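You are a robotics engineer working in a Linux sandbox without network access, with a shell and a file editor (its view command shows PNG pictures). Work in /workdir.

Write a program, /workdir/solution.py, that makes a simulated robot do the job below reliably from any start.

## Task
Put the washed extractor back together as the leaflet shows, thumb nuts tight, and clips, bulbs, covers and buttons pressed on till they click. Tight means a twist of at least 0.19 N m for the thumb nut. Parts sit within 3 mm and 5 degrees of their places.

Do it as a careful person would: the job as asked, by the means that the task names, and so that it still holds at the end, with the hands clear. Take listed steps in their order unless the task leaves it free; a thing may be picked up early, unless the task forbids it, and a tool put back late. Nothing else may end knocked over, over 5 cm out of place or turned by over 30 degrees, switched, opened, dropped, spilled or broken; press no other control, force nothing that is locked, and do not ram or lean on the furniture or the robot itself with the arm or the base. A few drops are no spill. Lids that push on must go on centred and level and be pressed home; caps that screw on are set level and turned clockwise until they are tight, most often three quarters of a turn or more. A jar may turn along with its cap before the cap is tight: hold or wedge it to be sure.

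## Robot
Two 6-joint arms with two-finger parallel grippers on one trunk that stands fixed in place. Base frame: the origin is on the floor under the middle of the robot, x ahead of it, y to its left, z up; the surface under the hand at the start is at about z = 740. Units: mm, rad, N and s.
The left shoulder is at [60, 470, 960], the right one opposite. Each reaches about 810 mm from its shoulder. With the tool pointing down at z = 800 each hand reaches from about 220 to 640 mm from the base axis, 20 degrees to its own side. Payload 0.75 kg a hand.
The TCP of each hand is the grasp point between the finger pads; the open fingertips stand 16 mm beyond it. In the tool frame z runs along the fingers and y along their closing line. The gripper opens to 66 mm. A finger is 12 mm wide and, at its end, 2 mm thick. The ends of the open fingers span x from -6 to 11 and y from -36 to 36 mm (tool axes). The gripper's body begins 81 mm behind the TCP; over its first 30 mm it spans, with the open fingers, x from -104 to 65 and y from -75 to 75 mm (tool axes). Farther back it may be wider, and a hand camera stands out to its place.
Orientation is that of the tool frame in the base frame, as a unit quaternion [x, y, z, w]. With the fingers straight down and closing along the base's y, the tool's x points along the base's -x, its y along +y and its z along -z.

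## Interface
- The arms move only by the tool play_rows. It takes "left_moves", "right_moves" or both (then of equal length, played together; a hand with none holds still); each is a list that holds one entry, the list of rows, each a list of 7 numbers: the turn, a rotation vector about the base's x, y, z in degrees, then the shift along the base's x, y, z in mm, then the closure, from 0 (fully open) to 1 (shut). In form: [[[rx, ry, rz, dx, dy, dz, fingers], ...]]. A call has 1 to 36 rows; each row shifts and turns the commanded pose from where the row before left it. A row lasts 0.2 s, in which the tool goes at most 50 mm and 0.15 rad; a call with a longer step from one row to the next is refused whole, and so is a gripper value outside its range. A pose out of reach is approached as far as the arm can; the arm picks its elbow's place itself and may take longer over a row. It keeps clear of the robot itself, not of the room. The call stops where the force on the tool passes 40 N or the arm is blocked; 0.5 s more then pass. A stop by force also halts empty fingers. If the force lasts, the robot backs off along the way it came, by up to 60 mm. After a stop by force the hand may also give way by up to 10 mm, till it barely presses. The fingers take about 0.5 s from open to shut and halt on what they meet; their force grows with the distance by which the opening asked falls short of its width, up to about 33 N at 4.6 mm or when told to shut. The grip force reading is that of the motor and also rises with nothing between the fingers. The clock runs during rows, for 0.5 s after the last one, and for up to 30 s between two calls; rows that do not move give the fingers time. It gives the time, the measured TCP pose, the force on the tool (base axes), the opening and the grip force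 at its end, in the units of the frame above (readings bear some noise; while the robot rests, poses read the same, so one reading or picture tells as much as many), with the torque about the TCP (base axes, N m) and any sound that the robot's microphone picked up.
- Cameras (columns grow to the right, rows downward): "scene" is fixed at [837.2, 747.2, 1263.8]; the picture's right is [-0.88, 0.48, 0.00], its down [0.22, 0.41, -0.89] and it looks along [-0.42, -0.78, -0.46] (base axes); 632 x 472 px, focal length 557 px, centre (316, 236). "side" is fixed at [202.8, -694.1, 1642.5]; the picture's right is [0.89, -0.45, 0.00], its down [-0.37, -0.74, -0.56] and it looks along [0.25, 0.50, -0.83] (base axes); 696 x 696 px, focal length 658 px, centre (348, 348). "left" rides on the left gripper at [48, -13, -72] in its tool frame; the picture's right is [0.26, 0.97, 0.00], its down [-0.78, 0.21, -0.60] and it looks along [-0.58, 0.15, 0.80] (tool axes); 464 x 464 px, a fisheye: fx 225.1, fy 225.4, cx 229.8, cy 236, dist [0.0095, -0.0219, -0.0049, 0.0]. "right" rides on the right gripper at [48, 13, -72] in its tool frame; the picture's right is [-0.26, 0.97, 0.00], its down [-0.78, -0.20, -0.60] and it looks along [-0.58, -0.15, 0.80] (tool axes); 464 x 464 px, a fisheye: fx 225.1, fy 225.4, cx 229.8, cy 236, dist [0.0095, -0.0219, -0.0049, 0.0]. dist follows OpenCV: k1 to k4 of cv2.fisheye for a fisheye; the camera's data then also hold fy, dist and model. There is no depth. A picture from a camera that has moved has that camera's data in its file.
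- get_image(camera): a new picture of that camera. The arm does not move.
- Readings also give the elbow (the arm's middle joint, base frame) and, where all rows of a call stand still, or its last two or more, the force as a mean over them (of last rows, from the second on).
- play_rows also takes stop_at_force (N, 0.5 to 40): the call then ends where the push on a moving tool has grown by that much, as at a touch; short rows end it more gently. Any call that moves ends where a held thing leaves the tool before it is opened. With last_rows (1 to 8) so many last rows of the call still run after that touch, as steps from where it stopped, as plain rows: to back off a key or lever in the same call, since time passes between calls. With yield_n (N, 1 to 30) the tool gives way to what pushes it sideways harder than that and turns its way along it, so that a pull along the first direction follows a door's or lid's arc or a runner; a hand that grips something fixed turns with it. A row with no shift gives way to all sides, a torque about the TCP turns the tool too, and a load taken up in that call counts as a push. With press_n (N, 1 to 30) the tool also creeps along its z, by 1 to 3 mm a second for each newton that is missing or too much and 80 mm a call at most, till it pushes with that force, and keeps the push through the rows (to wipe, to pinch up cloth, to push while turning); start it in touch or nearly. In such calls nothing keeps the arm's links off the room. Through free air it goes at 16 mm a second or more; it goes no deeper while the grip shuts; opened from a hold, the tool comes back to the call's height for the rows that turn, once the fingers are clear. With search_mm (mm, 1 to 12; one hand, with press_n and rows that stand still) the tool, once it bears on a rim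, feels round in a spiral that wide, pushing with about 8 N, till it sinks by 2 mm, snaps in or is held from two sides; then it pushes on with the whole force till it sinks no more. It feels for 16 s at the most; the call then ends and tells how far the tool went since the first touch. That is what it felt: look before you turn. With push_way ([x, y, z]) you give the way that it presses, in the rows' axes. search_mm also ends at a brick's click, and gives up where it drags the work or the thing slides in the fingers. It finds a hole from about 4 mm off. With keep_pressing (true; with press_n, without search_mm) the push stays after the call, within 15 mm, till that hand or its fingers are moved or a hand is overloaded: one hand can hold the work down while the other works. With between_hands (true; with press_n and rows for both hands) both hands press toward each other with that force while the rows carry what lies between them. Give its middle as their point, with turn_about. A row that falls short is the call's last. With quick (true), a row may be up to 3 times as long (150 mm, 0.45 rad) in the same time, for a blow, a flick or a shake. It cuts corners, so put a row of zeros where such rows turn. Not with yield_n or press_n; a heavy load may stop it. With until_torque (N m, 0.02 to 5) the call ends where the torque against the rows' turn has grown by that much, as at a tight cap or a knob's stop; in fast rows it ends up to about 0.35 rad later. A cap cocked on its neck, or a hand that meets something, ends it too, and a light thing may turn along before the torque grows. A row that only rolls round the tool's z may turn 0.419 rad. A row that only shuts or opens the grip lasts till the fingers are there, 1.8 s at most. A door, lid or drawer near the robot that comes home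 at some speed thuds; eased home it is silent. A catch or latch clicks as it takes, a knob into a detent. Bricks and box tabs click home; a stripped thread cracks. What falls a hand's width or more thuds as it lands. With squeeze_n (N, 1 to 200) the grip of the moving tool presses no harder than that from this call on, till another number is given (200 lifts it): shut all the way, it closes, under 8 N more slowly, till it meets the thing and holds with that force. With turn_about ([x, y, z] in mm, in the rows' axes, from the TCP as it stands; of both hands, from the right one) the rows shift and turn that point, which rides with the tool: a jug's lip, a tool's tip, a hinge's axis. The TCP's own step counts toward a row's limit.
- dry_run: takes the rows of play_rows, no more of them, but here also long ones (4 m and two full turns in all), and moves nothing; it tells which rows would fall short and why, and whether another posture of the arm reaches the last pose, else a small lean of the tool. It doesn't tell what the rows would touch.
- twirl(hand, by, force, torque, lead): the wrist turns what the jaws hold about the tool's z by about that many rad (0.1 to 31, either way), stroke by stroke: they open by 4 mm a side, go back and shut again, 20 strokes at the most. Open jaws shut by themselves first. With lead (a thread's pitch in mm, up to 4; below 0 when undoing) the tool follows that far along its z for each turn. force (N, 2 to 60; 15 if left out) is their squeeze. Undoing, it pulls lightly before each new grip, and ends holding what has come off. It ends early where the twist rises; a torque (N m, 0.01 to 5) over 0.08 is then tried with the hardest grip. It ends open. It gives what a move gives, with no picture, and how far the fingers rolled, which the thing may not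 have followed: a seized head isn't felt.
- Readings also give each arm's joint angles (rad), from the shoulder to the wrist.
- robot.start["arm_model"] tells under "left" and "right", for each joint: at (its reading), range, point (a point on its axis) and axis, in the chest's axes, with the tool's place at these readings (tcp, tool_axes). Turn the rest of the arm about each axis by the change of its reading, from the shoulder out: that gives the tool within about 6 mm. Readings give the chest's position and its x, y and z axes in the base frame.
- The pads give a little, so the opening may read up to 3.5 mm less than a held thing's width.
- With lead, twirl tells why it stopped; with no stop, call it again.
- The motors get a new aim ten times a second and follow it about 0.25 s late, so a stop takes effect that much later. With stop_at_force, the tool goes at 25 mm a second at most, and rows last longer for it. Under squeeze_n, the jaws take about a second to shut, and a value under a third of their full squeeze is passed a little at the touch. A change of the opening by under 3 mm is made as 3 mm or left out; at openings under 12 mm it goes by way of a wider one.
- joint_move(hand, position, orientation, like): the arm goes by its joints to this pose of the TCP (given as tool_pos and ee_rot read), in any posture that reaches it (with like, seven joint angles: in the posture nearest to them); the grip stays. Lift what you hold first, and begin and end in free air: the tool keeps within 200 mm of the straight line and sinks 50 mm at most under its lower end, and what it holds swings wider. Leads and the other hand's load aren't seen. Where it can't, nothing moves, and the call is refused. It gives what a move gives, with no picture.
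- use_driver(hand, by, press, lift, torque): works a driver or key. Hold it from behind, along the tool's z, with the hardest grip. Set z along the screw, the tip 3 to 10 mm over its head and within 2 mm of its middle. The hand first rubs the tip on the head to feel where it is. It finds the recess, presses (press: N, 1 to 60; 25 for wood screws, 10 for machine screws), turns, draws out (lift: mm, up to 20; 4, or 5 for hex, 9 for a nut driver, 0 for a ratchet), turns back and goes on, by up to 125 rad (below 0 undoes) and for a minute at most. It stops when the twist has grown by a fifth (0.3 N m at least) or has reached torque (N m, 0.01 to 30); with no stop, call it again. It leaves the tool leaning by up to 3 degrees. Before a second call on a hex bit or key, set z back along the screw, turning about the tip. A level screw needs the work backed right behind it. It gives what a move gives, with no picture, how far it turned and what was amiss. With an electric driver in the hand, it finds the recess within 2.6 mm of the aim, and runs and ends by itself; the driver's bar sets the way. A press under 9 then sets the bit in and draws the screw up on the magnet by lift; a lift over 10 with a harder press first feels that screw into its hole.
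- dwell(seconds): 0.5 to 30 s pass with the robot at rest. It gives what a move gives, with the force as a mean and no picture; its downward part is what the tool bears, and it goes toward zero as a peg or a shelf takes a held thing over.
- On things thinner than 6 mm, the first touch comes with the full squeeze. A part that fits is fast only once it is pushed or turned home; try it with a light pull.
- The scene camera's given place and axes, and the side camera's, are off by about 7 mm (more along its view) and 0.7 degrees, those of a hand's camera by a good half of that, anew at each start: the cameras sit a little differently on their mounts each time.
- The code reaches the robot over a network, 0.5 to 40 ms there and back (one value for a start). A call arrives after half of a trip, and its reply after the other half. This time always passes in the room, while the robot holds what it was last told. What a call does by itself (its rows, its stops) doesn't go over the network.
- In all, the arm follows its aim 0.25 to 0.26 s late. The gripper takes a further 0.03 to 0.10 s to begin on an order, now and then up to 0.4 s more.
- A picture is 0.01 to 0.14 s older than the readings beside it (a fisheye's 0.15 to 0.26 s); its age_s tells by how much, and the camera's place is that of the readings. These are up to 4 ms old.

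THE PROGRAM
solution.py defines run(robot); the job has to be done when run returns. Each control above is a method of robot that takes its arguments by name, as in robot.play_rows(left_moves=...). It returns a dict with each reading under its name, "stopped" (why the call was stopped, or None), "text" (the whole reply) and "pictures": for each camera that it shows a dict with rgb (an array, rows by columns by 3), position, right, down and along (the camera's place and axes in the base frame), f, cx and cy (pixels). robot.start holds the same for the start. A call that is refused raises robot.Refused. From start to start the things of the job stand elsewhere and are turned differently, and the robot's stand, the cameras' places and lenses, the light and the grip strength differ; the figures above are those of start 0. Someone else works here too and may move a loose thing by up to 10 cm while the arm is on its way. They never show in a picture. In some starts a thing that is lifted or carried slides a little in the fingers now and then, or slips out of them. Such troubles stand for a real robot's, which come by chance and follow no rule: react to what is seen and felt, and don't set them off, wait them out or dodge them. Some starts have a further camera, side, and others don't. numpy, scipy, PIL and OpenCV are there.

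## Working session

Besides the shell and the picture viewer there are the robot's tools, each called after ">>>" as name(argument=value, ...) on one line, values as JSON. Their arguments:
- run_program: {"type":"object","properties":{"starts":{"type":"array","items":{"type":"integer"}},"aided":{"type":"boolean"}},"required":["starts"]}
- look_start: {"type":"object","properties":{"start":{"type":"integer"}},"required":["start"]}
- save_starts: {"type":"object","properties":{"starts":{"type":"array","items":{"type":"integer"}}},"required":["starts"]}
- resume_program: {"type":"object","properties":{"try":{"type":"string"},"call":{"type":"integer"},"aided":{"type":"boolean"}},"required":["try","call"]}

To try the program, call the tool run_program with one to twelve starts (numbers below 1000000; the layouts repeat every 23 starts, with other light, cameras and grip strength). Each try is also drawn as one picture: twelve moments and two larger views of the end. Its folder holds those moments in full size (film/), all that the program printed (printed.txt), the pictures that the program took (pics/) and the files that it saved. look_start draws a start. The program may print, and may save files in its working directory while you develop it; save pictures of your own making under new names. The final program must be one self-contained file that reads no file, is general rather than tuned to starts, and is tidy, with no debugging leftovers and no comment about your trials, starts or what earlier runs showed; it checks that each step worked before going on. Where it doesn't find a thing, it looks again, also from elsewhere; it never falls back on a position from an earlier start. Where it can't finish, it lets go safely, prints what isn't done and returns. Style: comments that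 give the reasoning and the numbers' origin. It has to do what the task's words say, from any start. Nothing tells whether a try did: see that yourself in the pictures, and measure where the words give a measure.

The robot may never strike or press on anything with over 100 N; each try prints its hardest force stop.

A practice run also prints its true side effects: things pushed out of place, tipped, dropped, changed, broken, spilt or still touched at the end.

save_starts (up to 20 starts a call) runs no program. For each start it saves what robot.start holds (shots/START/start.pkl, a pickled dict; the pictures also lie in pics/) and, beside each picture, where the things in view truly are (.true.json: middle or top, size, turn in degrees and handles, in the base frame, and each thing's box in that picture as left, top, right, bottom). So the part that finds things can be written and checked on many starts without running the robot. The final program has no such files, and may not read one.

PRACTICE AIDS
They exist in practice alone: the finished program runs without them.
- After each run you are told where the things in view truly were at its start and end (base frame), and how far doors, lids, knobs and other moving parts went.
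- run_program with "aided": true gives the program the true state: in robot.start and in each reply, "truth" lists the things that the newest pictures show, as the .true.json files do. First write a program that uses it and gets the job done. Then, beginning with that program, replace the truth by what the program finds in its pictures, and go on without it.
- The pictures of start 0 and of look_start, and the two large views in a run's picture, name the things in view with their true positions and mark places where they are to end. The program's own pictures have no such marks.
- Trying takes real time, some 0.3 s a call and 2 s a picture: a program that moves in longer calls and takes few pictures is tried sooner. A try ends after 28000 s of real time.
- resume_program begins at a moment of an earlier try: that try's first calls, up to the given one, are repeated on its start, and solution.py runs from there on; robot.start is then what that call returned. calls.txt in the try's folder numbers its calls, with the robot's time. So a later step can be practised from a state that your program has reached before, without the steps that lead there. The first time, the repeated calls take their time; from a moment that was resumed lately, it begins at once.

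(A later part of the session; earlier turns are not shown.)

>>> run_program(starts=[113,114,115,117,119,121,123,124,125,127,131,135], aided=true)

```text
start 113: the program ran to its end; ended at 2039 s after 1380 calls; force stops 0; side effects: none; picture: runs/023_start113/film.png
truly, at the start (base frame, mm): countertop extractor middle [476.0, -101.0, 773.0], turned -92.0 degrees; fan impeller middle [342.0, 298.0, 758.0], turned -90.0 degrees; fan guard middle [390.0, -514.0, 754.0], turned -89.0 degrees; charcoal filter middle [560.0, 296.0, 755.0], turned -90.0 degrees; grease filter middle [559.0, 181.0, 755.0], turned -90.0 degrees; charcoal filter middle [572.0, -400.0, 755.0], turned -89.0 degrees; grease filter middle [550.0, -513.0, 755.0], turned -81.0 degrees; grease cup middle [507.0, 428.0, 756.0], turned -2.0 degrees; thumb nut middle [425.0, 211.0, 751.0], turned 124.0 degrees; thumb nut middle [455.0, -420.0, 751.0], turned 66.0 degrees; thumb nut middle [301.0, -278.0, 747.0], turned 69.0 degrees; filter clip middle [425.0, 152.0, 753.0], turned 95.0 degrees; plug-in bulb middle [473.0, 336.0, 752.0], turned 73.0 degrees; lamp cover middle [351.0, 198.0, 761.0], turned 175.0 degrees; filter clip middle [629.0, -215.0, 749.0], turned 69.0 degrees; plug-in bulb middle [316.0, -172.0, 748.0], turned -61.0 degrees
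truly, at the end (base frame, mm): countertop extractor middle [475.0, -102.0, 773.0], turned -93.0 degrees; fan impeller middle [506.0, -104.0, 770.0], turned -54.0 degrees; fan guard middle [507.0, -104.0, 802.0], turned -93.0 degrees; charcoal filter middle [512.0, 18.0, 771.0], turned -93.0 degrees; grease filter middle [513.0, 16.0, 796.0], turned -93.0 degrees; charcoal filter middle [503.0, -223.0, 771.0], turned -93.0 degrees; grease filter middle [502.0, -223.0, 796.0], turned -93.0 degrees; grease cup middle [391.0, -159.0, 790.0], turned -93.0 degrees; thumb nut middle [572.0, -107.0, 803.0], turned 21.0 degrees; thumb nut middle [507.0, -104.0, 781.0], turned 72.0 degrees; thumb nut middle [442.0, -101.0, 803.0], turned -7.0 degrees; filter clip middle [447.0, 19.0, 802.0], turned 141.0 degrees; plug-in bulb middle [398.0, 49.0, 807.0], turned -37.0 degrees; lamp cover middle [398.0, 49.0, 810.0], turned 173.0 degrees; filter clip middle [437.0, -221.0, 802.0], turned -83.0 degrees; plug-in bulb middle [385.0, -246.0, 807.0], turned 30.0 degrees
END []

start 114: the program ran to its end; ended at 2595 s after 1717 calls; force stops 0; side effects: none; picture: runs/023_start114/film.png
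truly, at the start (base frame, mm): countertop extractor middle [545.0, -142.0, 773.0], turned -88.0 degrees; fan impeller middle [446.0, 257.0, 758.0], turned -97.0 degrees; fan guard middle [493.0, -552.0, 754.0], turned -89.0 degrees; charcoal filter middle [670.0, 250.0, 755.0], turned -90.0 degrees; grease filter middle [670.0, 135.0, 755.0], turned -90.0 degrees; charcoal filter middle [673.0, -435.0, 755.0], turned -89.0 degrees; grease filter middle [676.0, -550.0, 755.0], turned -89.0 degrees; grease cup middle [566.0, 280.0, 760.0], turned -22.0 degrees; thumb nut middle [564.0, 130.0, 751.0], turned -136.0 degrees; thumb nut middle [537.0, -442.0, 751.0], turned -23.0 degrees; thumb nut middle [380.0, -475.0, 747.0], turned 127.0 degrees; filter clip middle [660.0, 356.0, 749.0], turned -130.0 degrees; plug-in bulb middle [533.0, 341.0, 748.0], turned -55.0 degrees; lamp cover middle [424.0, 101.0, 761.0], turned -122.0 degrees; filter clip middle [582.0, -402.0, 753.0], turned 0.0 degrees; plug-in bulb middle [704.0, -176.0, 748.0], turned 43.0 degrees
truly, at the end (base frame, mm): countertop extractor middle [540.0, -152.0, 773.0], turned -90.0 degrees; fan impeller middle [571.0, -152.0, 770.0], turned 9.0 degrees; fan guard middle [572.0, -151.0, 802.0], turned -90.0 degrees; charcoal filter middle [571.0, -30.0, 771.0], turned -90.0 degrees; grease filter middle [477.0, 181.0, 755.0], turned -73.0 degrees; charcoal filter middle [570.0, -271.0, 771.0], turned -90.0 degrees; grease filter middle [571.0, -33.0, 796.0], turned -90.0 degrees; grease cup middle [457.0, -213.0, 790.0], turned -90.0 degrees; thumb nut middle [637.0, -152.0, 803.0], turned 169.0 degrees; thumb nut middle [572.0, -152.0, 781.0], turned 12.0 degrees; thumb nut middle [507.0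, -152.0, 803.0], turned 101.0 degrees; filter clip middle [507.0, -32.0, 802.0], turned -161.0 degrees; plug-in bulb middle [457.0, -4.0, 807.0], turned 33.0 degrees; lamp cover middle [457.0, -4.0, 810.0], turned -124.0 degrees; filter clip middle [506.0, -272.0, 802.0], turned 91.0 degrees; plug-in bulb middle [456.0, -300.0, 807.0], turned 42.0 degrees
END ['no grease filter is in sight and in reach']

start 115: the program ran to its end; ended at 4106 s after 2598 calls; force stops 2, the hardest at 40 N; side effects: none; picture: runs/023_start115/film.png
truly, at the start (base frame, mm): countertop extractor middle [480.0, -145.0, 773.0], turned -91.0 degrees; fan impeller middle [352.0, 250.0, 758.0], turned -90.0 degrees; fan guard middle [387.0, -522.0, 754.0], turned -90.0 degrees; charcoal filter middle [570.0, 250.0, 755.0], turned -90.0 degrees; grease filter middle [570.0, 135.0, 755.0], turned -90.0 degrees; charcoal filter middle [570.0, -410.0, 755.0], turned -90.0 degrees; grease filter middle [570.0, -525.0, 755.0], turned -90.0 degrees; grease cup middle [462.0, 260.0, 760.0], turned -90.0 degrees; thumb nut middle [470.0, 160.0, 751.0], turned -90.0 degrees; thumb nut middle [470.0, -435.0, 751.0], turned -90.0 degrees; thumb nut middle [390.0, -427.0, 751.0], turned -140.0 degrees; filter clip middle [377.0, 376.0, 749.0], turned 174.0 degrees; plug-in bulb middle [515.0, 370.0, 748.0], turned 169.0 degrees; lamp cover middle [349.0, 96.0, 761.0], turned 105.0 degrees; filter clip middle [268.0, -407.0, 749.0], turned 112.0 degrees; plug-in bulb middle [286.0, -337.0, 748.0], turned -28.0 degrees
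truly, at the end (base frame, mm): countertop extractor middle [474.0, -148.0, 773.0], turned -91.0 degrees; fan impeller middle [505.0, -148.0, 770.0], turned -148.0 degrees; fan guard middle [507.0, -147.0, 802.0], turned -91.0 degrees; charcoal filter middle [310.0, 54.0, 752.0], turned -69.0 degrees; grease filter middle [508.0, -27.0, 796.0], turned -91.0 degrees; charcoal filter middle [503.0, -267.0, 771.0], turned -91.0 degrees; grease filter middle [503.0, -268.0, 796.0], turned -91.0 degrees; grease cup middle [389.0, -209.0, 790.0], turned -90.0 degrees; thumb nut middle [571.0, -149.0, 803.0], turned 171.0 degrees; thumb nut middle [506.0, -148.0, 781.0], turned -83.0 degrees; thumb nut middle [441.0, -147.0, 803.0], turned 177.0 degrees; filter clip middle [443.0, -27.0, 802.0], turned -126.0 degrees; plug-in bulb middle [393.0, 2.0, 807.0], turned 121.0 degrees; lamp cover middle [393.0, 2.0, 810.0], turned 119.0 degrees; filter clip middle [439.0, -267.0, 802.0], turned 126.0 degrees; plug-in bulb middle [389.0, -294.0, 807.0], turned -4.0 degrees
END ['no charcoal filter is in sight and in reach', 'too many setbacks with the green button']

start 117: the program ran to its end; ended at 2642 s after 1909 calls; force stops 1, the hardest at 40 N; side effects: none; picture: runs/023_start117/film.png
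truly, at the start (base frame, mm): countertop extractor middle [518.0, -52.0, 773.0], turned -91.0 degrees; fan impeller middle [402.0, 350.0, 758.0], turned -90.0 degrees; fan guard middle [437.0, -422.0, 754.0], turned -90.0 degrees; charcoal filter middle [620.0, 350.0, 755.0], turned -90.0 degrees; grease filter middle [620.0, 235.0, 755.0], turned -90.0 degrees; charcoal filter middle [620.0, -310.0, 755.0], turned -90.0 degrees; grease filter middle [620.0, -425.0, 755.0], turned -90.0 degrees; grease cup middle [553.0, 444.0, 756.0], turned 39.0 degrees; thumb nut middle [474.0, 247.0, 751.0], turned 27.0 degrees; thumb nut middle [478.0, -321.0, 751.0], turned 103.0 degrees; thumb nut middle [320.0, -165.0, 747.0], turned 65.0 degrees; filter clip middle [349.0, 60.0, 749.0], turned 111.0 degrees; plug-in bulb middle [494.0, 193.0, 752.0], turned -155.0 degrees; lamp cover middle [387.0, 202.0, 761.0], turned -90.0 degrees; filter clip middle [503.0, -571.0, 749.0], turned 155.0 degrees; plug-in bulb middle [321.0, -22.0, 748.0], turned 12.0 degrees
truly, at the end (base frame, mm): countertop extractor middle [508.0, -42.0, 773.0], turned -88.0 degrees; fan impeller middle [540.0, -42.0, 770.0], turned -119.0 degrees; fan guard middle [540.0, -40.0, 802.0], turned 92.0 degrees; charcoal filter middle [534.0, 79.0, 771.0], turned -88.0 degrees; grease filter middle [535.0, 77.0, 796.0], turned -88.0 degrees; charcoal filter middle [543.0, -161.0, 771.0], turned 92.0 degrees; grease filter middle [543.0, -160.0, 796.0], turned -88.0 degrees; grease cup middle [425.0, -105.0, 790.0], turned -88.0 degrees; thumb nut middle [605.0, -39.0, 803.0], turned 36.0 degrees; thumb nut middle [540.0, -41.0, 781.0], turned 65.0 degrees; thumb nut middle [475.0, -44.0, 803.0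], turned 40.0 degrees; filter clip middle [471.0, 76.0, 802.0], turned 112.0 degrees; plug-in bulb middle [420.0, 103.0, 807.0], turned -136.0 degrees; lamp cover middle [420.0, 103.0, 810.0], turned -88.0 degrees; filter clip middle [479.0, -163.0, 802.0], turned -144.0 degrees; plug-in bulb middle [409.0, 279.0, 752.0], turned -42.0 degrees
END ['too many setbacks with the bulb']

start 119: the program ran to its end; ended at 3028 s after 2114 calls; force stops 6, the hardest at 48 N; side effects: none; picture: runs/023_start119/film.png
truly, at the start (base frame, mm): countertop extractor middle [462.0, 10.0, 773.0], turned -90.0 degrees; fan impeller middle [352.0, 400.0, 758.0], turned -90.0 degrees; fan guard middle [380.0, -366.0, 754.0], turned -92.0 degrees; charcoal filter middle [557.0, 382.0, 755.0], turned 92.0 degrees; grease filter middle [570.0, 285.0, 755.0], turned -90.0 degrees; charcoal filter middle [567.0, -260.0, 755.0], turned -92.0 degrees; grease filter middle [563.0, -375.0, 755.0], turned -92.0 degrees; grease cup middle [704.0, 429.0, 756.0], turned 22.0 degrees; thumb nut middle [469.0, 340.0, 751.0], turned 159.0 degrees; thumb nut middle [466.0, -282.0, 751.0], turned -92.0 degrees; thumb nut middle [269.0, -152.0, 747.0], turned -17.0 degrees; filter clip middle [470.0, 252.0, 753.0], turned -90.0 degrees; plug-in bulb middle [296.0, -29.0, 748.0], turned -160.0 degrees; lamp cover middle [337.0, 252.0, 761.0], turned -90.0 degrees; filter clip middle [294.0, -85.0, 749.0], turned -91.0 degrees; plug-in bulb middle [610.0, 36.0, 748.0], turned 161.0 degrees
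truly, at the end (base frame, mm): countertop extractor middle [455.0, 34.0, 773.0], turned -86.0 degrees; fan impeller middle [487.0, 37.0, 770.0], turned 167.0 degrees; fan guard middle [487.0, 37.0, 802.0], turned -85.0 degrees; charcoal filter middle [476.0, 156.0, 771.0], turned 94.0 degrees; grease filter middle [476.0, 154.0, 796.0], turned -86.0 degrees; charcoal filter middle [495.0, -84.0, 771.0], turned -86.0 degrees; grease filter middle [495.0, -82.0, 796.0], turned -86.0 degrees; grease cup middle [375.0, -33.0, 790.0], turned -86.0 degrees; thumb nut middle [487.0, 36.0, 781.0], turned 154.0 degrees; thumb nut middle [422.0, 31.0, 803.0], turned -108.0 degrees; thumb nut middle [552.0, 41.0, 803.0], turned -7.0 degrees; filter clip middle [413.0, 151.0, 802.0], turned 26.0 degrees; plug-in bulb middle [384.0, -120.0, 807.0], turned 31.0 degrees; lamp cover middle [329.0, 280.0, 761.0], turned 91.0 degrees; filter clip middle [431.0, -89.0, 802.0], turned -85.0 degrees; plug-in bulb middle [361.0, 175.0, 807.0], turned -87.0 degrees
END ['no lamp cover is in sight and in reach']

start 121: the program ran to its end; ended at 2436 s after 1710 calls; force stops 0; side effects: none; picture: runs/023_start121/film.png
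truly, at the start (base frame, mm): countertop extractor middle [462.0, 10.0, 773.0], turned -90.0 degrees; fan impeller middle [352.0, 400.0, 758.0], turned -90.0 degrees; fan guard middle [413.0, -397.0, 754.0], turned -93.0 degrees; charcoal filter middle [570.0, 400.0, 755.0], turned -90.0 degrees; grease filter middle [570.0, 285.0, 755.0], turned -90.0 degrees; charcoal filter middle [601.0, -294.0, 755.0], turned -93.0 degrees; grease filter middle [595.0, -409.0, 755.0], turned -93.0 degrees; grease cup middle [539.0, 550.0, 756.0], turned 84.0 degrees; thumb nut middle [467.0, 372.0, 751.0], turned 132.0 degrees; thumb nut middle [500.0, -314.0, 751.0], turned -93.0 degrees; thumb nut middle [297.0, -109.0, 747.0], turned 60.0 degrees; filter clip middle [417.0, 504.0, 749.0], turned -21.0 degrees; plug-in bulb middle [757.0, 367.0, 748.0], turned -56.0 degrees; lamp cover middle [444.0, 432.0, 761.0], turned 78.0 degrees; filter clip middle [278.0, -387.0, 749.0], turned 78.0 degrees; plug-in bulb middle [618.0, -75.0, 748.0], turned -48.0 degrees
truly, at the end (base frame, mm): countertop extractor middle [460.0, -1.0, 773.0], turned -94.0 degrees; fan impeller middle [492.0, -2.0, 770.0], turned 159.0 degrees; fan guard middle [492.0, -3.0, 802.0], turned 86.0 degrees; charcoal filter middle [498.0, 117.0, 771.0], turned -94.0 degrees; grease filter middle [498.0, 116.0, 796.0], turned -94.0 degrees; charcoal filter middle [482.0, -123.0, 771.0], turned -94.0 degrees; grease filter middle [482.0, -121.0, 796.0], turned -94.0 degrees; grease cup middle [371.0, -55.0, 790.0], turned -94.0 degrees; thumb nut middle [491.0, -3.0, 781.0], turned 117.0 degrees; thumb nut middle [427.0, 2.0, 803.0], turned -91.0 degrees; thumb nut middle [556.0, -7.0, 803.0],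 turned 60.0 degrees; filter clip middle [435.0, 121.0, 802.0], turned -69.0 degrees; plug-in bulb middle [386.0, 153.0, 807.0], turned -17.0 degrees; lamp cover middle [386.0, 153.0, 810.0], turned 106.0 degrees; filter clip middle [419.0, -118.0, 802.0], turned 123.0 degrees; plug-in bulb middle [367.0, -143.0, 807.0], turned -159.0 degrees
END []

start 123: the program ran to its end; ended at 6395 s after 4065 calls; force stops 119, the hardest at 65 N; side effects: none; picture: runs/023_start123/film.png
truly, at the start (base frame, mm): countertop extractor middle [455.0, -64.0, 773.0], turned 6.0 degrees; fan impeller middle [440.0, 350.0, 758.0], turned -14.0 degrees; fan guard middle [387.0, -422.0, 754.0], turned -90.0 degrees; charcoal filter middle [570.0, 350.0, 755.0], turned -90.0 degrees; grease filter middle [570.0, 235.0, 755.0], turned -90.0 degrees; charcoal filter middle [570.0, -310.0, 755.0], turned -90.0 degrees; grease filter middle [570.0, -425.0, 755.0], turned -90.0 degrees; grease cup middle [519.0, 465.0, 756.0], turned -159.0 degrees; thumb nut middle [480.0, 232.0, 751.0], turned -16.0 degrees; thumb nut middle [470.0, -335.0, 751.0], turned -90.0 degrees; thumb nut middle [314.0, -340.0, 751.0], turned -90.0 degrees; filter clip middle [344.0, 123.0, 749.0], turned -162.0 degrees; plug-in bulb middle [307.0, 471.0, 748.0], turned -142.0 degrees; lamp cover middle [424.0, 114.0, 757.0], turned -79.0 degrees; filter clip middle [580.0, -530.0, 749.0], turned -73.0 degrees; plug-in bulb middle [262.0, -244.0, 748.0], turned 89.0 degrees
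truly, at the end (base frame, mm): countertop extractor middle [447.0, -66.0, 773.0], turned 7.0 degrees; fan impeller middle [442.0, -35.0, 770.0], turned -5.0 degrees; fan guard middle [442.0, -34.0, 802.0], turned 7.0 degrees; charcoal filter middle [323.0, -51.0, 771.0], turned -172.0 degrees; grease filter middle [324.0, -51.0, 796.0], turned -173.0 degrees; charcoal filter middle [561.0, -20.0, 771.0], turned -172.0 degrees; grease filter middle [561.0, -21.0, 796.0], turned 7.0 degrees; grease cup middle [517.0, -141.0, 790.0], turned 7.0 degrees; thumb nut middle [435.0, 30.0, 803.0], turned -66.0 degrees; thumb nut middle [451.0, -99.0, 803.0], turned -21.0 degrees; filter clip middle [570.0, -84.0, 802.0], turned 175.0 degrees; plug-in bulb middle [531.0, -32.0, 805.0], turned 33.0 degrees; lamp cover middle [604.0, -130.0, 810.0], turned 172.0 degrees; filter clip middle [332.0, -114.0, 802.0], turned -13.0 degrees; plug-in bulb middle [311.0, -168.0, 807.0], turned 23.0 degrees; lamp cover middle [311.0, -169.0, 809.0], turned -112.0 degrees
END ['no bulb is in sight and in reach', 'no lamp cover is in sight and in reach']

start 124: the program ran to its end; ended at 2454 s after 1684 calls; force stops 0; side effects: none; picture: runs/023_start124/film.png
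truly, at the start (base frame, mm): countertop extractor middle [533.0, -148.0, 773.0], turned -89.0 degrees; fan impeller middle [402.0, 250.0, 758.0], turned -90.0 degrees; fan guard middle [437.0, -522.0, 754.0], turned -90.0 degrees; charcoal filter middle [620.0, 250.0, 755.0], turned -90.0 degrees; grease filter middle [620.0, 135.0, 755.0], turned -90.0 degrees; charcoal filter middle [620.0, -410.0, 755.0], turned -90.0 degrees; grease filter middle [620.0, -525.0, 755.0], turned -90.0 degrees; grease cup middle [605.0, 392.0, 756.0], turned -103.0 degrees; thumb nut middle [503.0, 197.0, 751.0], turned 168.0 degrees; thumb nut middle [469.0, -427.0, 751.0], turned -81.0 degrees; thumb nut middle [585.0, -630.0, 747.0], turned 178.0 degrees; filter clip middle [329.0, 36.0, 749.0], turned 121.0 degrees; plug-in bulb middle [340.0, 347.0, 748.0], turned -109.0 degrees; lamp cover middle [368.0, -75.0, 757.0], turned -67.0 degrees; filter clip middle [318.0, -447.0, 749.0], turned -154.0 degrees; plug-in bulb middle [317.0, -526.0, 748.0], turned -42.0 degrees
truly, at the end (base frame, mm): countertop extractor middle [527.0, -149.0, 773.0], turned -87.0 degrees; fan impeller middle [559.0, -148.0, 770.0], turned -140.0 degrees; fan guard middle [558.0, -147.0, 802.0], turned -87.0 degrees; charcoal filter middle [551.0, -26.0, 771.0], turned -87.0 degrees; grease filter middle [551.0, -27.0, 796.0], turned -87.0 degrees; charcoal filter middle [564.0, -266.0, 771.0], turned -87.0 degrees; grease filter middle [564.0, -266.0, 796.0], turned -87.0 degrees; grease cup middle [446.0, -214.0, 790.0], turned 93.0 degrees; thumb nut middle [624.0, -144.0, 803.0], turned -5.0 degrees; thumb nut middle [494.0, -151.0, 803.0], turned -165.0 degrees; thumb nut middle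 [559.0, -148.0, 781.0], turned -158.0 degrees; filter clip middle [487.0, -32.0, 802.0], turned 114.0 degrees; plug-in bulb middle [436.0, -6.0, 807.0], turned -24.0 degrees; lamp cover middle [436.0, -6.0, 810.0], turned -14.0 degrees; filter clip middle [501.0, -271.0, 802.0], turned -124.0 degrees; plug-in bulb middle [453.0, -302.0, 807.0], turned -5.0 degrees
END []

start 125: the program ran to its end; ended at 2985 s after 2136 calls; force stops 24, the hardest at 45 N; side effects: none; picture: runs/023_start125/film.png
truly, at the start (base frame, mm): countertop extractor middle [519.0, -36.0, 773.0], turned -90.0 degrees; fan impeller middle [402.0, 350.0, 758.0], turned -90.0 degrees; fan guard middle [438.0, -450.0, 754.0], turned -89.0 degrees; charcoal filter middle [620.0, 350.0, 755.0], turned -90.0 degrees; grease filter middle [620.0, 235.0, 755.0], turned -90.0 degrees; charcoal filter middle [618.0, -333.0, 755.0], turned -89.0 degrees; grease filter middle [621.0, -448.0, 755.0], turned -89.0 degrees; grease cup middle [512.0, 360.0, 760.0], turned -90.0 degrees; thumb nut middle [520.0, 260.0, 751.0], turned -90.0 degrees; thumb nut middle [456.0, -355.0, 751.0], turned 100.0 degrees; thumb nut middle [405.0, -324.0, 751.0], turned -32.0 degrees; filter clip middle [520.0, 202.0, 753.0], turned -90.0 degrees; plug-in bulb middle [426.0, 229.0, 752.0], turned -70.0 degrees; lamp cover middle [548.0, 497.0, 757.0], turned -73.0 degrees; filter clip middle [518.0, -308.0, 753.0], turned -89.0 degrees; plug-in bulb middle [362.0, -326.0, 752.0], turned 125.0 degrees
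truly, at the end (base frame, mm): countertop extractor middle [520.0, -56.0, 773.0], turned -94.0 degrees; fan impeller middle [551.0, -58.0, 770.0], turned -154.0 degrees; fan guard middle [552.0, -58.0, 802.0], turned 85.0 degrees; charcoal filter middle [559.0, 63.0, 771.0], turned -94.0 degrees; grease filter middle [559.0, 61.0, 796.0], turned -94.0 degrees; charcoal filter middle [542.0, -178.0, 771.0], turned -94.0 degrees; grease filter middle [542.0, -176.0, 796.0], turned -94.0 degrees; grease cup middle [431.0, -110.0, 790.0], turned 86.0 degrees; thumb nut middle [487.0, -53.0, 803.0], turned -107.0 degrees; thumb nut middle [552.0, -58.0, 781.0], turned 12.0 degrees; thumb nut middle [617.0, -62.0, 803.0], turned -72.0 degrees; filter clip middle [495.0, 66.0, 802.0], turned -104.0 degrees; plug-in bulb middle [447.0, 98.0, 807.0], turned -44.0 degrees; lamp cover middle [544.0, 145.0, 757.0], turned -23.0 degrees; filter clip middle [479.0, -173.0, 802.0], turned -62.0 degrees; plug-in bulb middle [427.0, -198.0, 807.0], turned 65.0 degrees
END ['no lamp cover is in sight and in reach']

start 127: the program ran to its end; ended at 2665 s after 1862 calls; force stops 13, the hardest at 45 N; side effects: none; picture: runs/023_start127/film.png
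truly, at the start (base frame, mm): countertop extractor middle [516.0, 6.0, 773.0], turned -93.0 degrees; fan impeller middle [398.0, 395.0, 758.0], turned -89.0 degrees; fan guard middle [437.0, -372.0, 754.0], turned -90.0 degrees; charcoal filter middle [616.0, 398.0, 755.0], turned -89.0 degrees; grease filter middle [617.0, 283.0, 755.0], turned -89.0 degrees; charcoal filter middle [620.0, -260.0, 755.0], turned -90.0 degrees; grease filter middle [591.0, -368.0, 755.0], turned -73.0 degrees; grease cup middle [507.0, 406.0, 760.0], turned -89.0 degrees; thumb nut middle [509.0, 330.0, 751.0], turned -37.0 degrees; thumb nut middle [520.0, -285.0, 751.0], turned -90.0 degrees; thumb nut middle [346.0, -167.0, 747.0], turned 63.0 degrees; filter clip middle [518.0, 248.0, 753.0], turned -89.0 degrees; plug-in bulb middle [639.0, 504.0, 748.0], turned 4.0 degrees; lamp cover middle [459.0, 506.0, 757.0], turned 103.0 degrees; filter clip middle [765.0, -390.0, 749.0], turned -25.0 degrees; plug-in bulb middle [325.0, -400.0, 748.0], turned 43.0 degrees
truly, at the end (base frame, mm): countertop extractor middle [509.0, -5.0, 773.0], turned -96.0 degrees; fan impeller middle [541.0, -8.0, 770.0], turned 18.0 degrees; fan guard middle [540.0, -9.0, 802.0], turned 84.0 degrees; charcoal filter middle [551.0, 113.0, 771.0], turned -96.0 degrees; grease filter middle [551.0, 110.0, 796.0], turned -96.0 degrees; charcoal filter middle [527.0, -126.0, 771.0], turned -96.0 degrees; grease filter middle [527.0, -126.0, 796.0], turned -96.0 degrees; grease cup middle [418.0, -56.0, 790.0], turned 84.0 degrees; thumb nut middle [513.0, -8.0, 766.0], turned -75.0 degrees; thumb nut middle [541.0, -8.0, 781.0], turned -76.0 degrees; thumb nut middle [476.0, -2.0, 803.0], turned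 51.0 degrees; filter clip middle [488.0, 118.0, 802.0], turned 145.0 degrees; plug-in bulb middle [441.0, 151.0, 807.0], turned -41.0 degrees; lamp cover middle [362.0, 280.0, 761.0], turned 79.0 degrees; filter clip middle [464.0, -121.0, 802.0], turned -45.0 degrees; plug-in bulb middle [412.0, -144.0, 807.0], turned 44.0 degrees
END ['no thumb nut is in sight and in reach', 'no lamp cover is in sight and in reach']

start 131: the program ran to its end; ended at 2595 s after 1805 calls; force stops 0; side effects: none; picture: runs/023_start131/film.png
truly, at the start (base frame, mm): countertop extractor middle [512.0, 10.0, 773.0], turned -90.0 degrees; fan impeller middle [402.0, 400.0, 758.0], turned -90.0 degrees; fan guard middle [437.0, -372.0, 754.0], turned -90.0 degrees; charcoal filter middle [535.0, 411.0, 755.0], turned -93.0 degrees; grease filter middle [620.0, 285.0, 755.0], turned -90.0 degrees; charcoal filter middle [642.0, -263.0, 755.0], turned -2.0 degrees; grease filter middle [620.0, -375.0, 755.0], turned -90.0 degrees; grease cup middle [498.0, 542.0, 756.0], turned -48.0 degrees; thumb nut middle [520.0, 310.0, 751.0], turned -90.0 degrees; thumb nut middle [531.0, -264.0, 751.0], turned -147.0 degrees; thumb nut middle [415.0, -277.0, 751.0], turned -96.0 degrees; filter clip middle [427.0, 520.0, 749.0], turned -60.0 degrees; plug-in bulb middle [312.0, 275.0, 748.0], turned 169.0 degrees; lamp cover middle [387.0, 252.0, 761.0], turned -90.0 degrees; filter clip middle [333.0, -148.0, 749.0], turned -8.0 degrees; plug-in bulb middle [392.0, -476.0, 748.0], turned -88.0 degrees
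truly, at the end (base frame, mm): countertop extractor middle [511.0, 13.0, 773.0], turned -90.0 degrees; fan impeller middle [543.0, 13.0, 770.0], turned -59.0 degrees; fan guard middle [543.0, 13.0, 802.0], turned 90.0 degrees; charcoal filter middle [544.0, 132.0, 771.0], turned -90.0 degrees; grease filter middle [544.0, 133.0, 796.0], turned -90.0 degrees; charcoal filter middle [544.0, -108.0, 771.0], turned -90.0 degrees; grease filter middle [542.0, -108.0, 796.0], turned -90.0 degrees; grease cup middle [428.0, -49.0, 790.0], turned 90.0 degrees; thumb nut middle [547.0, -15.0, 766.0], turned -36.0 degrees; thumb nut middle [543.0, 13.0, 781.0], turned 175.0 degrees; thumb nut middle [478.0, 13.0, 803.0], turned -48.0 degrees; filter clip middle [478.0, 133.0, 802.0], turned -133.0 degrees; plug-in bulb middle [428.0, 161.0, 807.0], turned -75.0 degrees; lamp cover middle [428.0, 161.0, 810.0], turned -76.0 degrees; filter clip middle [478.0, -107.0, 802.0], turned -9.0 degrees; plug-in bulb middle [428.0, -135.0, 807.0], turned 42.0 degrees
END ['no thumb nut is in sight and in reach']

start 135: the program ran to its end; ended at 3468 s after 2393 calls; force stops 0; side effects: none; picture: runs/023_start135/film.png
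truly, at the start (base frame, mm): countertop extractor middle [544.0, -50.0, 773.0], turned -91.0 degrees; fan impeller middle [507.0, 463.0, 754.0], turned 8.0 degrees; fan guard middle [437.0, -422.0, 754.0], turned -90.0 degrees; charcoal filter middle [620.0, 350.0, 755.0], turned -90.0 degrees; grease filter middle [620.0, 235.0, 755.0], turned -90.0 degrees; charcoal filter middle [620.0, -310.0, 755.0], turned -90.0 degrees; grease filter middle [620.0, -425.0, 755.0], turned -90.0 degrees; grease cup middle [639.0, 459.0, 756.0], turned 21.0 degrees; thumb nut middle [514.0, 320.0, 751.0], turned 135.0 degrees; thumb nut middle [520.0, -335.0, 751.0], turned -90.0 degrees; thumb nut middle [314.0, -285.0, 747.0], turned -132.0 degrees; filter clip middle [357.0, 330.0, 753.0], turned -51.0 degrees; plug-in bulb middle [320.0, 278.0, 748.0], turned 40.0 degrees; lamp cover middle [361.0, 92.0, 757.0], turned 133.0 degrees; filter clip middle [438.0, -334.0, 753.0], turned -100.0 degrees; plug-in bulb middle [345.0, -186.0, 748.0], turned 166.0 degrees
truly, at the end (base frame, mm): countertop extractor middle [535.0, -51.0, 773.0], turned -95.0 degrees; fan impeller middle [567.0, -54.0, 770.0], turned -99.0 degrees; fan guard middle [567.0, -55.0, 802.0], turned 85.0 degrees; charcoal filter middle [576.0, 67.0, 771.0], turned -95.0 degrees; grease filter middle [576.0, 65.0, 796.0], turned -95.0 degrees; charcoal filter middle [556.0, -172.0, 771.0], turned 85.0 degrees; grease filter middle [556.0, -172.0, 796.0], turned -95.0 degrees; grease cup middle [446.0, -104.0, 790.0], turned -95.0 degrees; thumb nut middle [632.0, -59.0, 803.0], turned -16.0 degrees; thumb nut middle [567.0, -54.0, 781.0], turned -147.0 degrees; thumb nut middle [502.0, -48.0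, 803.0], turned -103.0 degrees; filter clip middle [512.0, 71.0, 802.0], turned -102.0 degrees; plug-in bulb middle [465.0, 103.0, 807.0], turned -114.0 degrees; lamp cover middle [465.0, 103.0, 810.0], turned 129.0 degrees; filter clip middle [492.0, -168.0, 802.0], turned -74.0 degrees; plug-in bulb middle [440.0, -192.0, 807.0], turned -27.0 degrees
END []
```

```bash
cd /workdir; for d in runs/023_*; do echo "== $(basename $d | cut -c10-)"; grep -h " DROP \| fallen \|SETBACK\|FAILED" $d/notes.txt | sed -E 's/ t[0-9]+ / /; s/\.[0-9]+ /  /g; s/\.0//g; s/ +/ /g; s/- SETBACK why=/S:/; s/- fallen /f:/; s/the //g' | awk '/DROP/{sub(/ \[\(.*/,""); printf "\n  %s", $0; n=0; next} {n++; if(n<4 || /FAILED/) printf " | %s", substr($0,1,70)}'; echo; done | cut -c1-260
```

```text
== 113
 | 100 S:impeller isn't where it was | 109 f:impeller worth=1 merit=0 at=[383 301 756.5] lean=07
  121 DROP impeller 16 17 [460. -41. 854.] | 121 S:impeller slipped out | 131 f:impeller worth=2 merit=0 at=[464 -26 806.4] lean=0.11
  368 DROP thumb nut 1 11 [ 323. -251. 877.] | 368 S:thumb nut slipped out
  982 DROP clip 6 11 [442. 44. 880.] | 982 S:clip slipped out
  1241 DROP grease cup 4 11 [356. -78. 894.] | 1241 S:grease cup slipped out | 1251 f:grease cup worth=0 merit=0 at=[295 2 754.9] lean=04
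  1348 DROP yellow button 3 13 [455. 180. 882.] [] | 1348 S:yellow button slipped out
== 114
 | 475 S:guard slipped out | 484 f:guard worth=0 merit=0 at=[493 -555 759.9] lean=6.46
  812 DROP thumb nut 1 11 [542. 100. 875.] | 812 S:thumb nut slipped out
  1129 DROP grease filter 1 12 [636. 134. 887.] | 1129 S:grease filter slipped out | 1212 FAILED no grease filter is in sight and in reach | 1249 S:clip isn't where it was
  1323 DROP bulb 26 26 [470. 278. 802.] | 1323 S:bulb slipped out | 1332 f:bulb worth=1 merit=0 at=[458 270 757.4] lean=47.89 | 1338 f:bulb worth=2 merit=0 at=[573 631 747.7] lean=900
== 115

  1014 DROP charcoal filter 7 18 [433. 5. 890.] | 1014 S:charcoal filter slipped out | 1025 f:charcoal filter worth=0 merit=0 at=[523 -141 823.3] lean=4.81 | 1032 f:charcoal filter worth=0 merit=0 at=[319 35 781.2] lean=36.25 | 1296 FAILED no charcoal filter i
  1496 DROP bulb 16 29 [511. 204. 887.] | 1496 S:bulb slipped out
  1695 DROP green button 6 11 [390. -94. 882.] [] | 1695 S:green button slipped out | 1704 f:green button worth=1 merit=0 at=[355 -152 749] lean=02 | 1828 S:green button doesn't go in | 2570 FAILED too many setbacks with green button
== 117

  798 DROP bulb 19 31 [401. 198. 881.] | 798 S:bulb slipped out | 1671 FAILED too many setbacks with bulb
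== 119

  505 DROP guard 17 31 [ 536. -185. 885.] | 505 S:guard slipped out | 514 f:guard worth=0 merit=0 at=[523 -247 772] lean=16.91 | 796 S:red button has moved
  1291 DROP grease filter 3 12 [522. 215. 887.] | 1291 S:grease filter slipped out
  1404 DROP clip 4 11 [407. 171. 882.] | 1404 S:clip slipped out | 1413 f:clip worth=1 merit=0 at=[442 208 763.5] lean=00 | 1419 f:clip worth=0 merit=0 at=[429 210 756.7] lean=31.90
  1659 DROP lamp cover 5 8 [296. 151. 859.] | 1659 S:lamp cover slipped out | 1668 f:lamp cover worth=0 merit=0 at=[482 383 761.5] lean=00 | 1674 f:lamp cover worth=0 merit=0 at=[586 382 761.5] lean=00 | 1944 FAILED no lamp cover is in sight and in reach
== 121

  143 DROP thumb nut 8 12 [505. 13. 861.] | 143 S:thumb nut slipped out | 153 f:thumb nut worth=1 merit=0 at=[445 -32 800.2] lean=04
  694 DROP green button 13 14 [475. 268. 799.] [] | 694 S:green button slipped out | 703 f:green button worth=1 merit=0 at=[470 269 752.7] lean=03
  1103 DROP charcoal filter 8 14 [480. 163. 880.] | 1103 S:charcoal filter slipped out | 1112 f:charcoal filter worth=0 merit=0 at=[524 216 765.1] lean=159 | 1355 S:bulb has moved
  1487 DROP lamp cover 4 13 [ 375. -195. 888.] | 1487 S:lamp cover slipped out
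== 123

  303 DROP guard 5 18 [ 452. -308. 883.] | 303 S:guard slipped out | 312 f:guard worth=0 merit=0 at=[414 -384 754.6] lean=0.14 | 318 S:guard has moved
  686 DROP charcoal filter 8 18 [481. 99. 886.] | 686 S:charcoal filter slipped out | 695 f:charcoal filter worth=1 merit=1 at=[531 198 762.5] lean=08
  964 DROP clip 10 20 [ 458. -235. 882.] | 964 S:clip slipped out
  1087 DROP bulb 10 14 [ 588. -145. 887.] | 1087 S:bulb slipped out | 1096 f:bulb worth=1 merit=0 at=[507 -51 804.9] lean=47.95 | 1105 f:bulb worth=2 merit=0 at=[508 -49 804] lean=48.86 | 1310 FAILED no bulb is in sight and in reach
  1401 DROP lamp cover 1 4 [ 294. -192. 857.] | 1401 S:lamp cover slipped out | 1410 f:lamp cover worth=1 merit=0 at=[537 -509 775.6] lean=33.40 | 1416 f:lamp cover worth=0 merit=0 at=[250 -195 813.8] lean=17.64 | 3853 FAILED no lamp cover is in sight and in r
== 124
 | 101 S:clip has moved
  497 DROP guard 1 18 [ 464. -504. 884.] | 497 S:guard slipped out
  758 DROP lamp cover 16 17 [ 515. -459. 808.] | 758 S:lamp cover slipped out | 893 S:thumb nut has come off its stud
  1256 DROP clip 1 18 [ 394. -368. 881.] | 1256 S:clip slipped out
  1474 DROP grease cup 3 7 [ 345. -172. 897.] | 1474 S:grease cup slipped out | 1483 f:grease cup worth=0 merit=0 at=[293 -251 755.2] lean=01 | 1489 f:grease cup worth=0 merit=0 at=[372 -71 807.9] lean=05
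  1572 DROP green button 13 18 [359. -95. 881.] [] | 1572 S:green button slipped out | 1581 f:green button worth=1 merit=0 at=[400 -184 800.9] lean=0.10
== 125

  493 DROP guard 9 31 [ 540. -382. 882.] | 493 S:guard slipped out | 502 f:guard worth=0 merit=0 at=[500 -419 751] lean=0.14
  886 DROP clip 3 7 [ 512. -338. 826.] | 886 S:clip slipped out
  1326 DROP grease filter 6 12 [507. 83. 885.] | 1326 S:grease filter slipped out | 1335 f:grease filter worth=0 merit=1 at=[565 147 758.4] lean=10.74
  1578 DROP lamp cover 10 18 [450. 171. 884.] | 1578 S:lamp cover slipped out | 1593 f:lamp cover worth=1 merit=0 at=[614 237 767.4] lean=14.57 | 1599 f:lamp cover worth=1 merit=0 at=[541 246 782.4] lean=143 | 1850 FAILED no lamp cover is in sight and in reach
  1866 DROP grease cup 9 30 [388. 198. 891.] | 1866 S:grease cup slipped out | 1875 f:grease cup worth=0 merit=0 at=[281 94 755.2] lean=00 | 1881 f:grease cup worth=1 merit=0 at=[473 237 771.3] lean=26.33
  1995 DROP red button 8 15 [401. 25. 881.] [] | 1995 S:red button slipped out | 2068 S:yellow button has moved
== 127

  107 DROP impeller 4 20 [449. 291. 882.] | 107 S:impeller slipped out | 191 S:thumb nut slipped out | 200 f:thumb nut worth=1 merit=0 at=[526 35 775.9] lean=23.29
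  427 DROP thumb nut 25 44 [ 477. -263. 867.] | 427 S:thumb nut slipped out | 990 FAILED no thumb nut is in sight and in reach
  1232 DROP bulb 2 21 [599. 467. 878.] | 1232 S:bulb slipped out | 1307 S:bulb has moved
  1367 DROP lamp cover 11 16 [381. 180. 889.] | 1367 S:lamp cover slipped out | 1376 f:lamp cover worth=2 merit=0 at=[591 487 766.1] lean=26.99 | 1382 f:lamp cover worth=1 merit=0 at=[431 209 777.3] lean=26.12 | 1674 FAILED no lamp cover is in sight and in rea
  1722 DROP red button 18 22 [349. 18. 881.] [] | 1722 S:red button slipped out | 1732 f:red button worth=0 merit=0 at=[343 -55 813.9] lean=08 | 1739 f:red button worth=1 merit=0 at=[422 99 798.5] lean=02
== 131
 | 104 f:charcoal filter worth=0 merit=1 at=[638 -259 762.3] lean=3.14 | 185 S:thumb nut has come off its stud | 195 f:thumb nut worth=0 merit=0 at=[537 -17 767] lean=00 | 1266 FAILED no thumb nut is in sight and in reach
  1451 DROP clip 13 18 [486. 163. 880.] | 1451 S:clip slipped out
  1531 DROP bulb 1 11 [424. 343. 889.] | 1531 S:bulb slipped out | 1540 f:bulb worth=1 merit=0 at=[404 374 758.8] lean=45.16 | 1546 f:bulb worth=1 merit=0 at=[289 189 747.8] lean=900
== 135
 | 490 S:guard slipped out | 514 S:guard doesn't go in
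  529 DROP guard 16 31 [ 607. -262. 881.] | 529 S:guard slipped out | 538 f:guard worth=0 merit=0 at=[571 -329 768.5] lean=15.16
  584 DROP thumb nut 1 26 [ 323. -271. 878.] | 584 S:thumb nut slipped out
  870 DROP lamp cover 1 12 [379. 115. 889.] | 870 S:lamp cover slipped out
  1385 DROP grease filter 11 14 [ 468. -163. 852.] | 1385 S:grease filter slipped out | 1394 f:grease filter worth=1 merit=1 at=[510 -209 804.7] lean=06
  1575 DROP bulb 23 27 [382. 357. 830.] | 1575 S:bulb slipped out | 1584 f:bulb worth=1 merit=0 at=[376 319 751.7] lean=906
  1772 DROP green button 5 12 [425. 77. 880.] [] | 1772 S:green button slipped out | 1781 f:green button worth=1 merit=0 at=[523 248 752.9] lean=05 | 1890 S:green button doesn't go in
  2322 DROP yellow button 3 12 [440. 176. 880.] [] | 2322 S:yellow button slipped out
```

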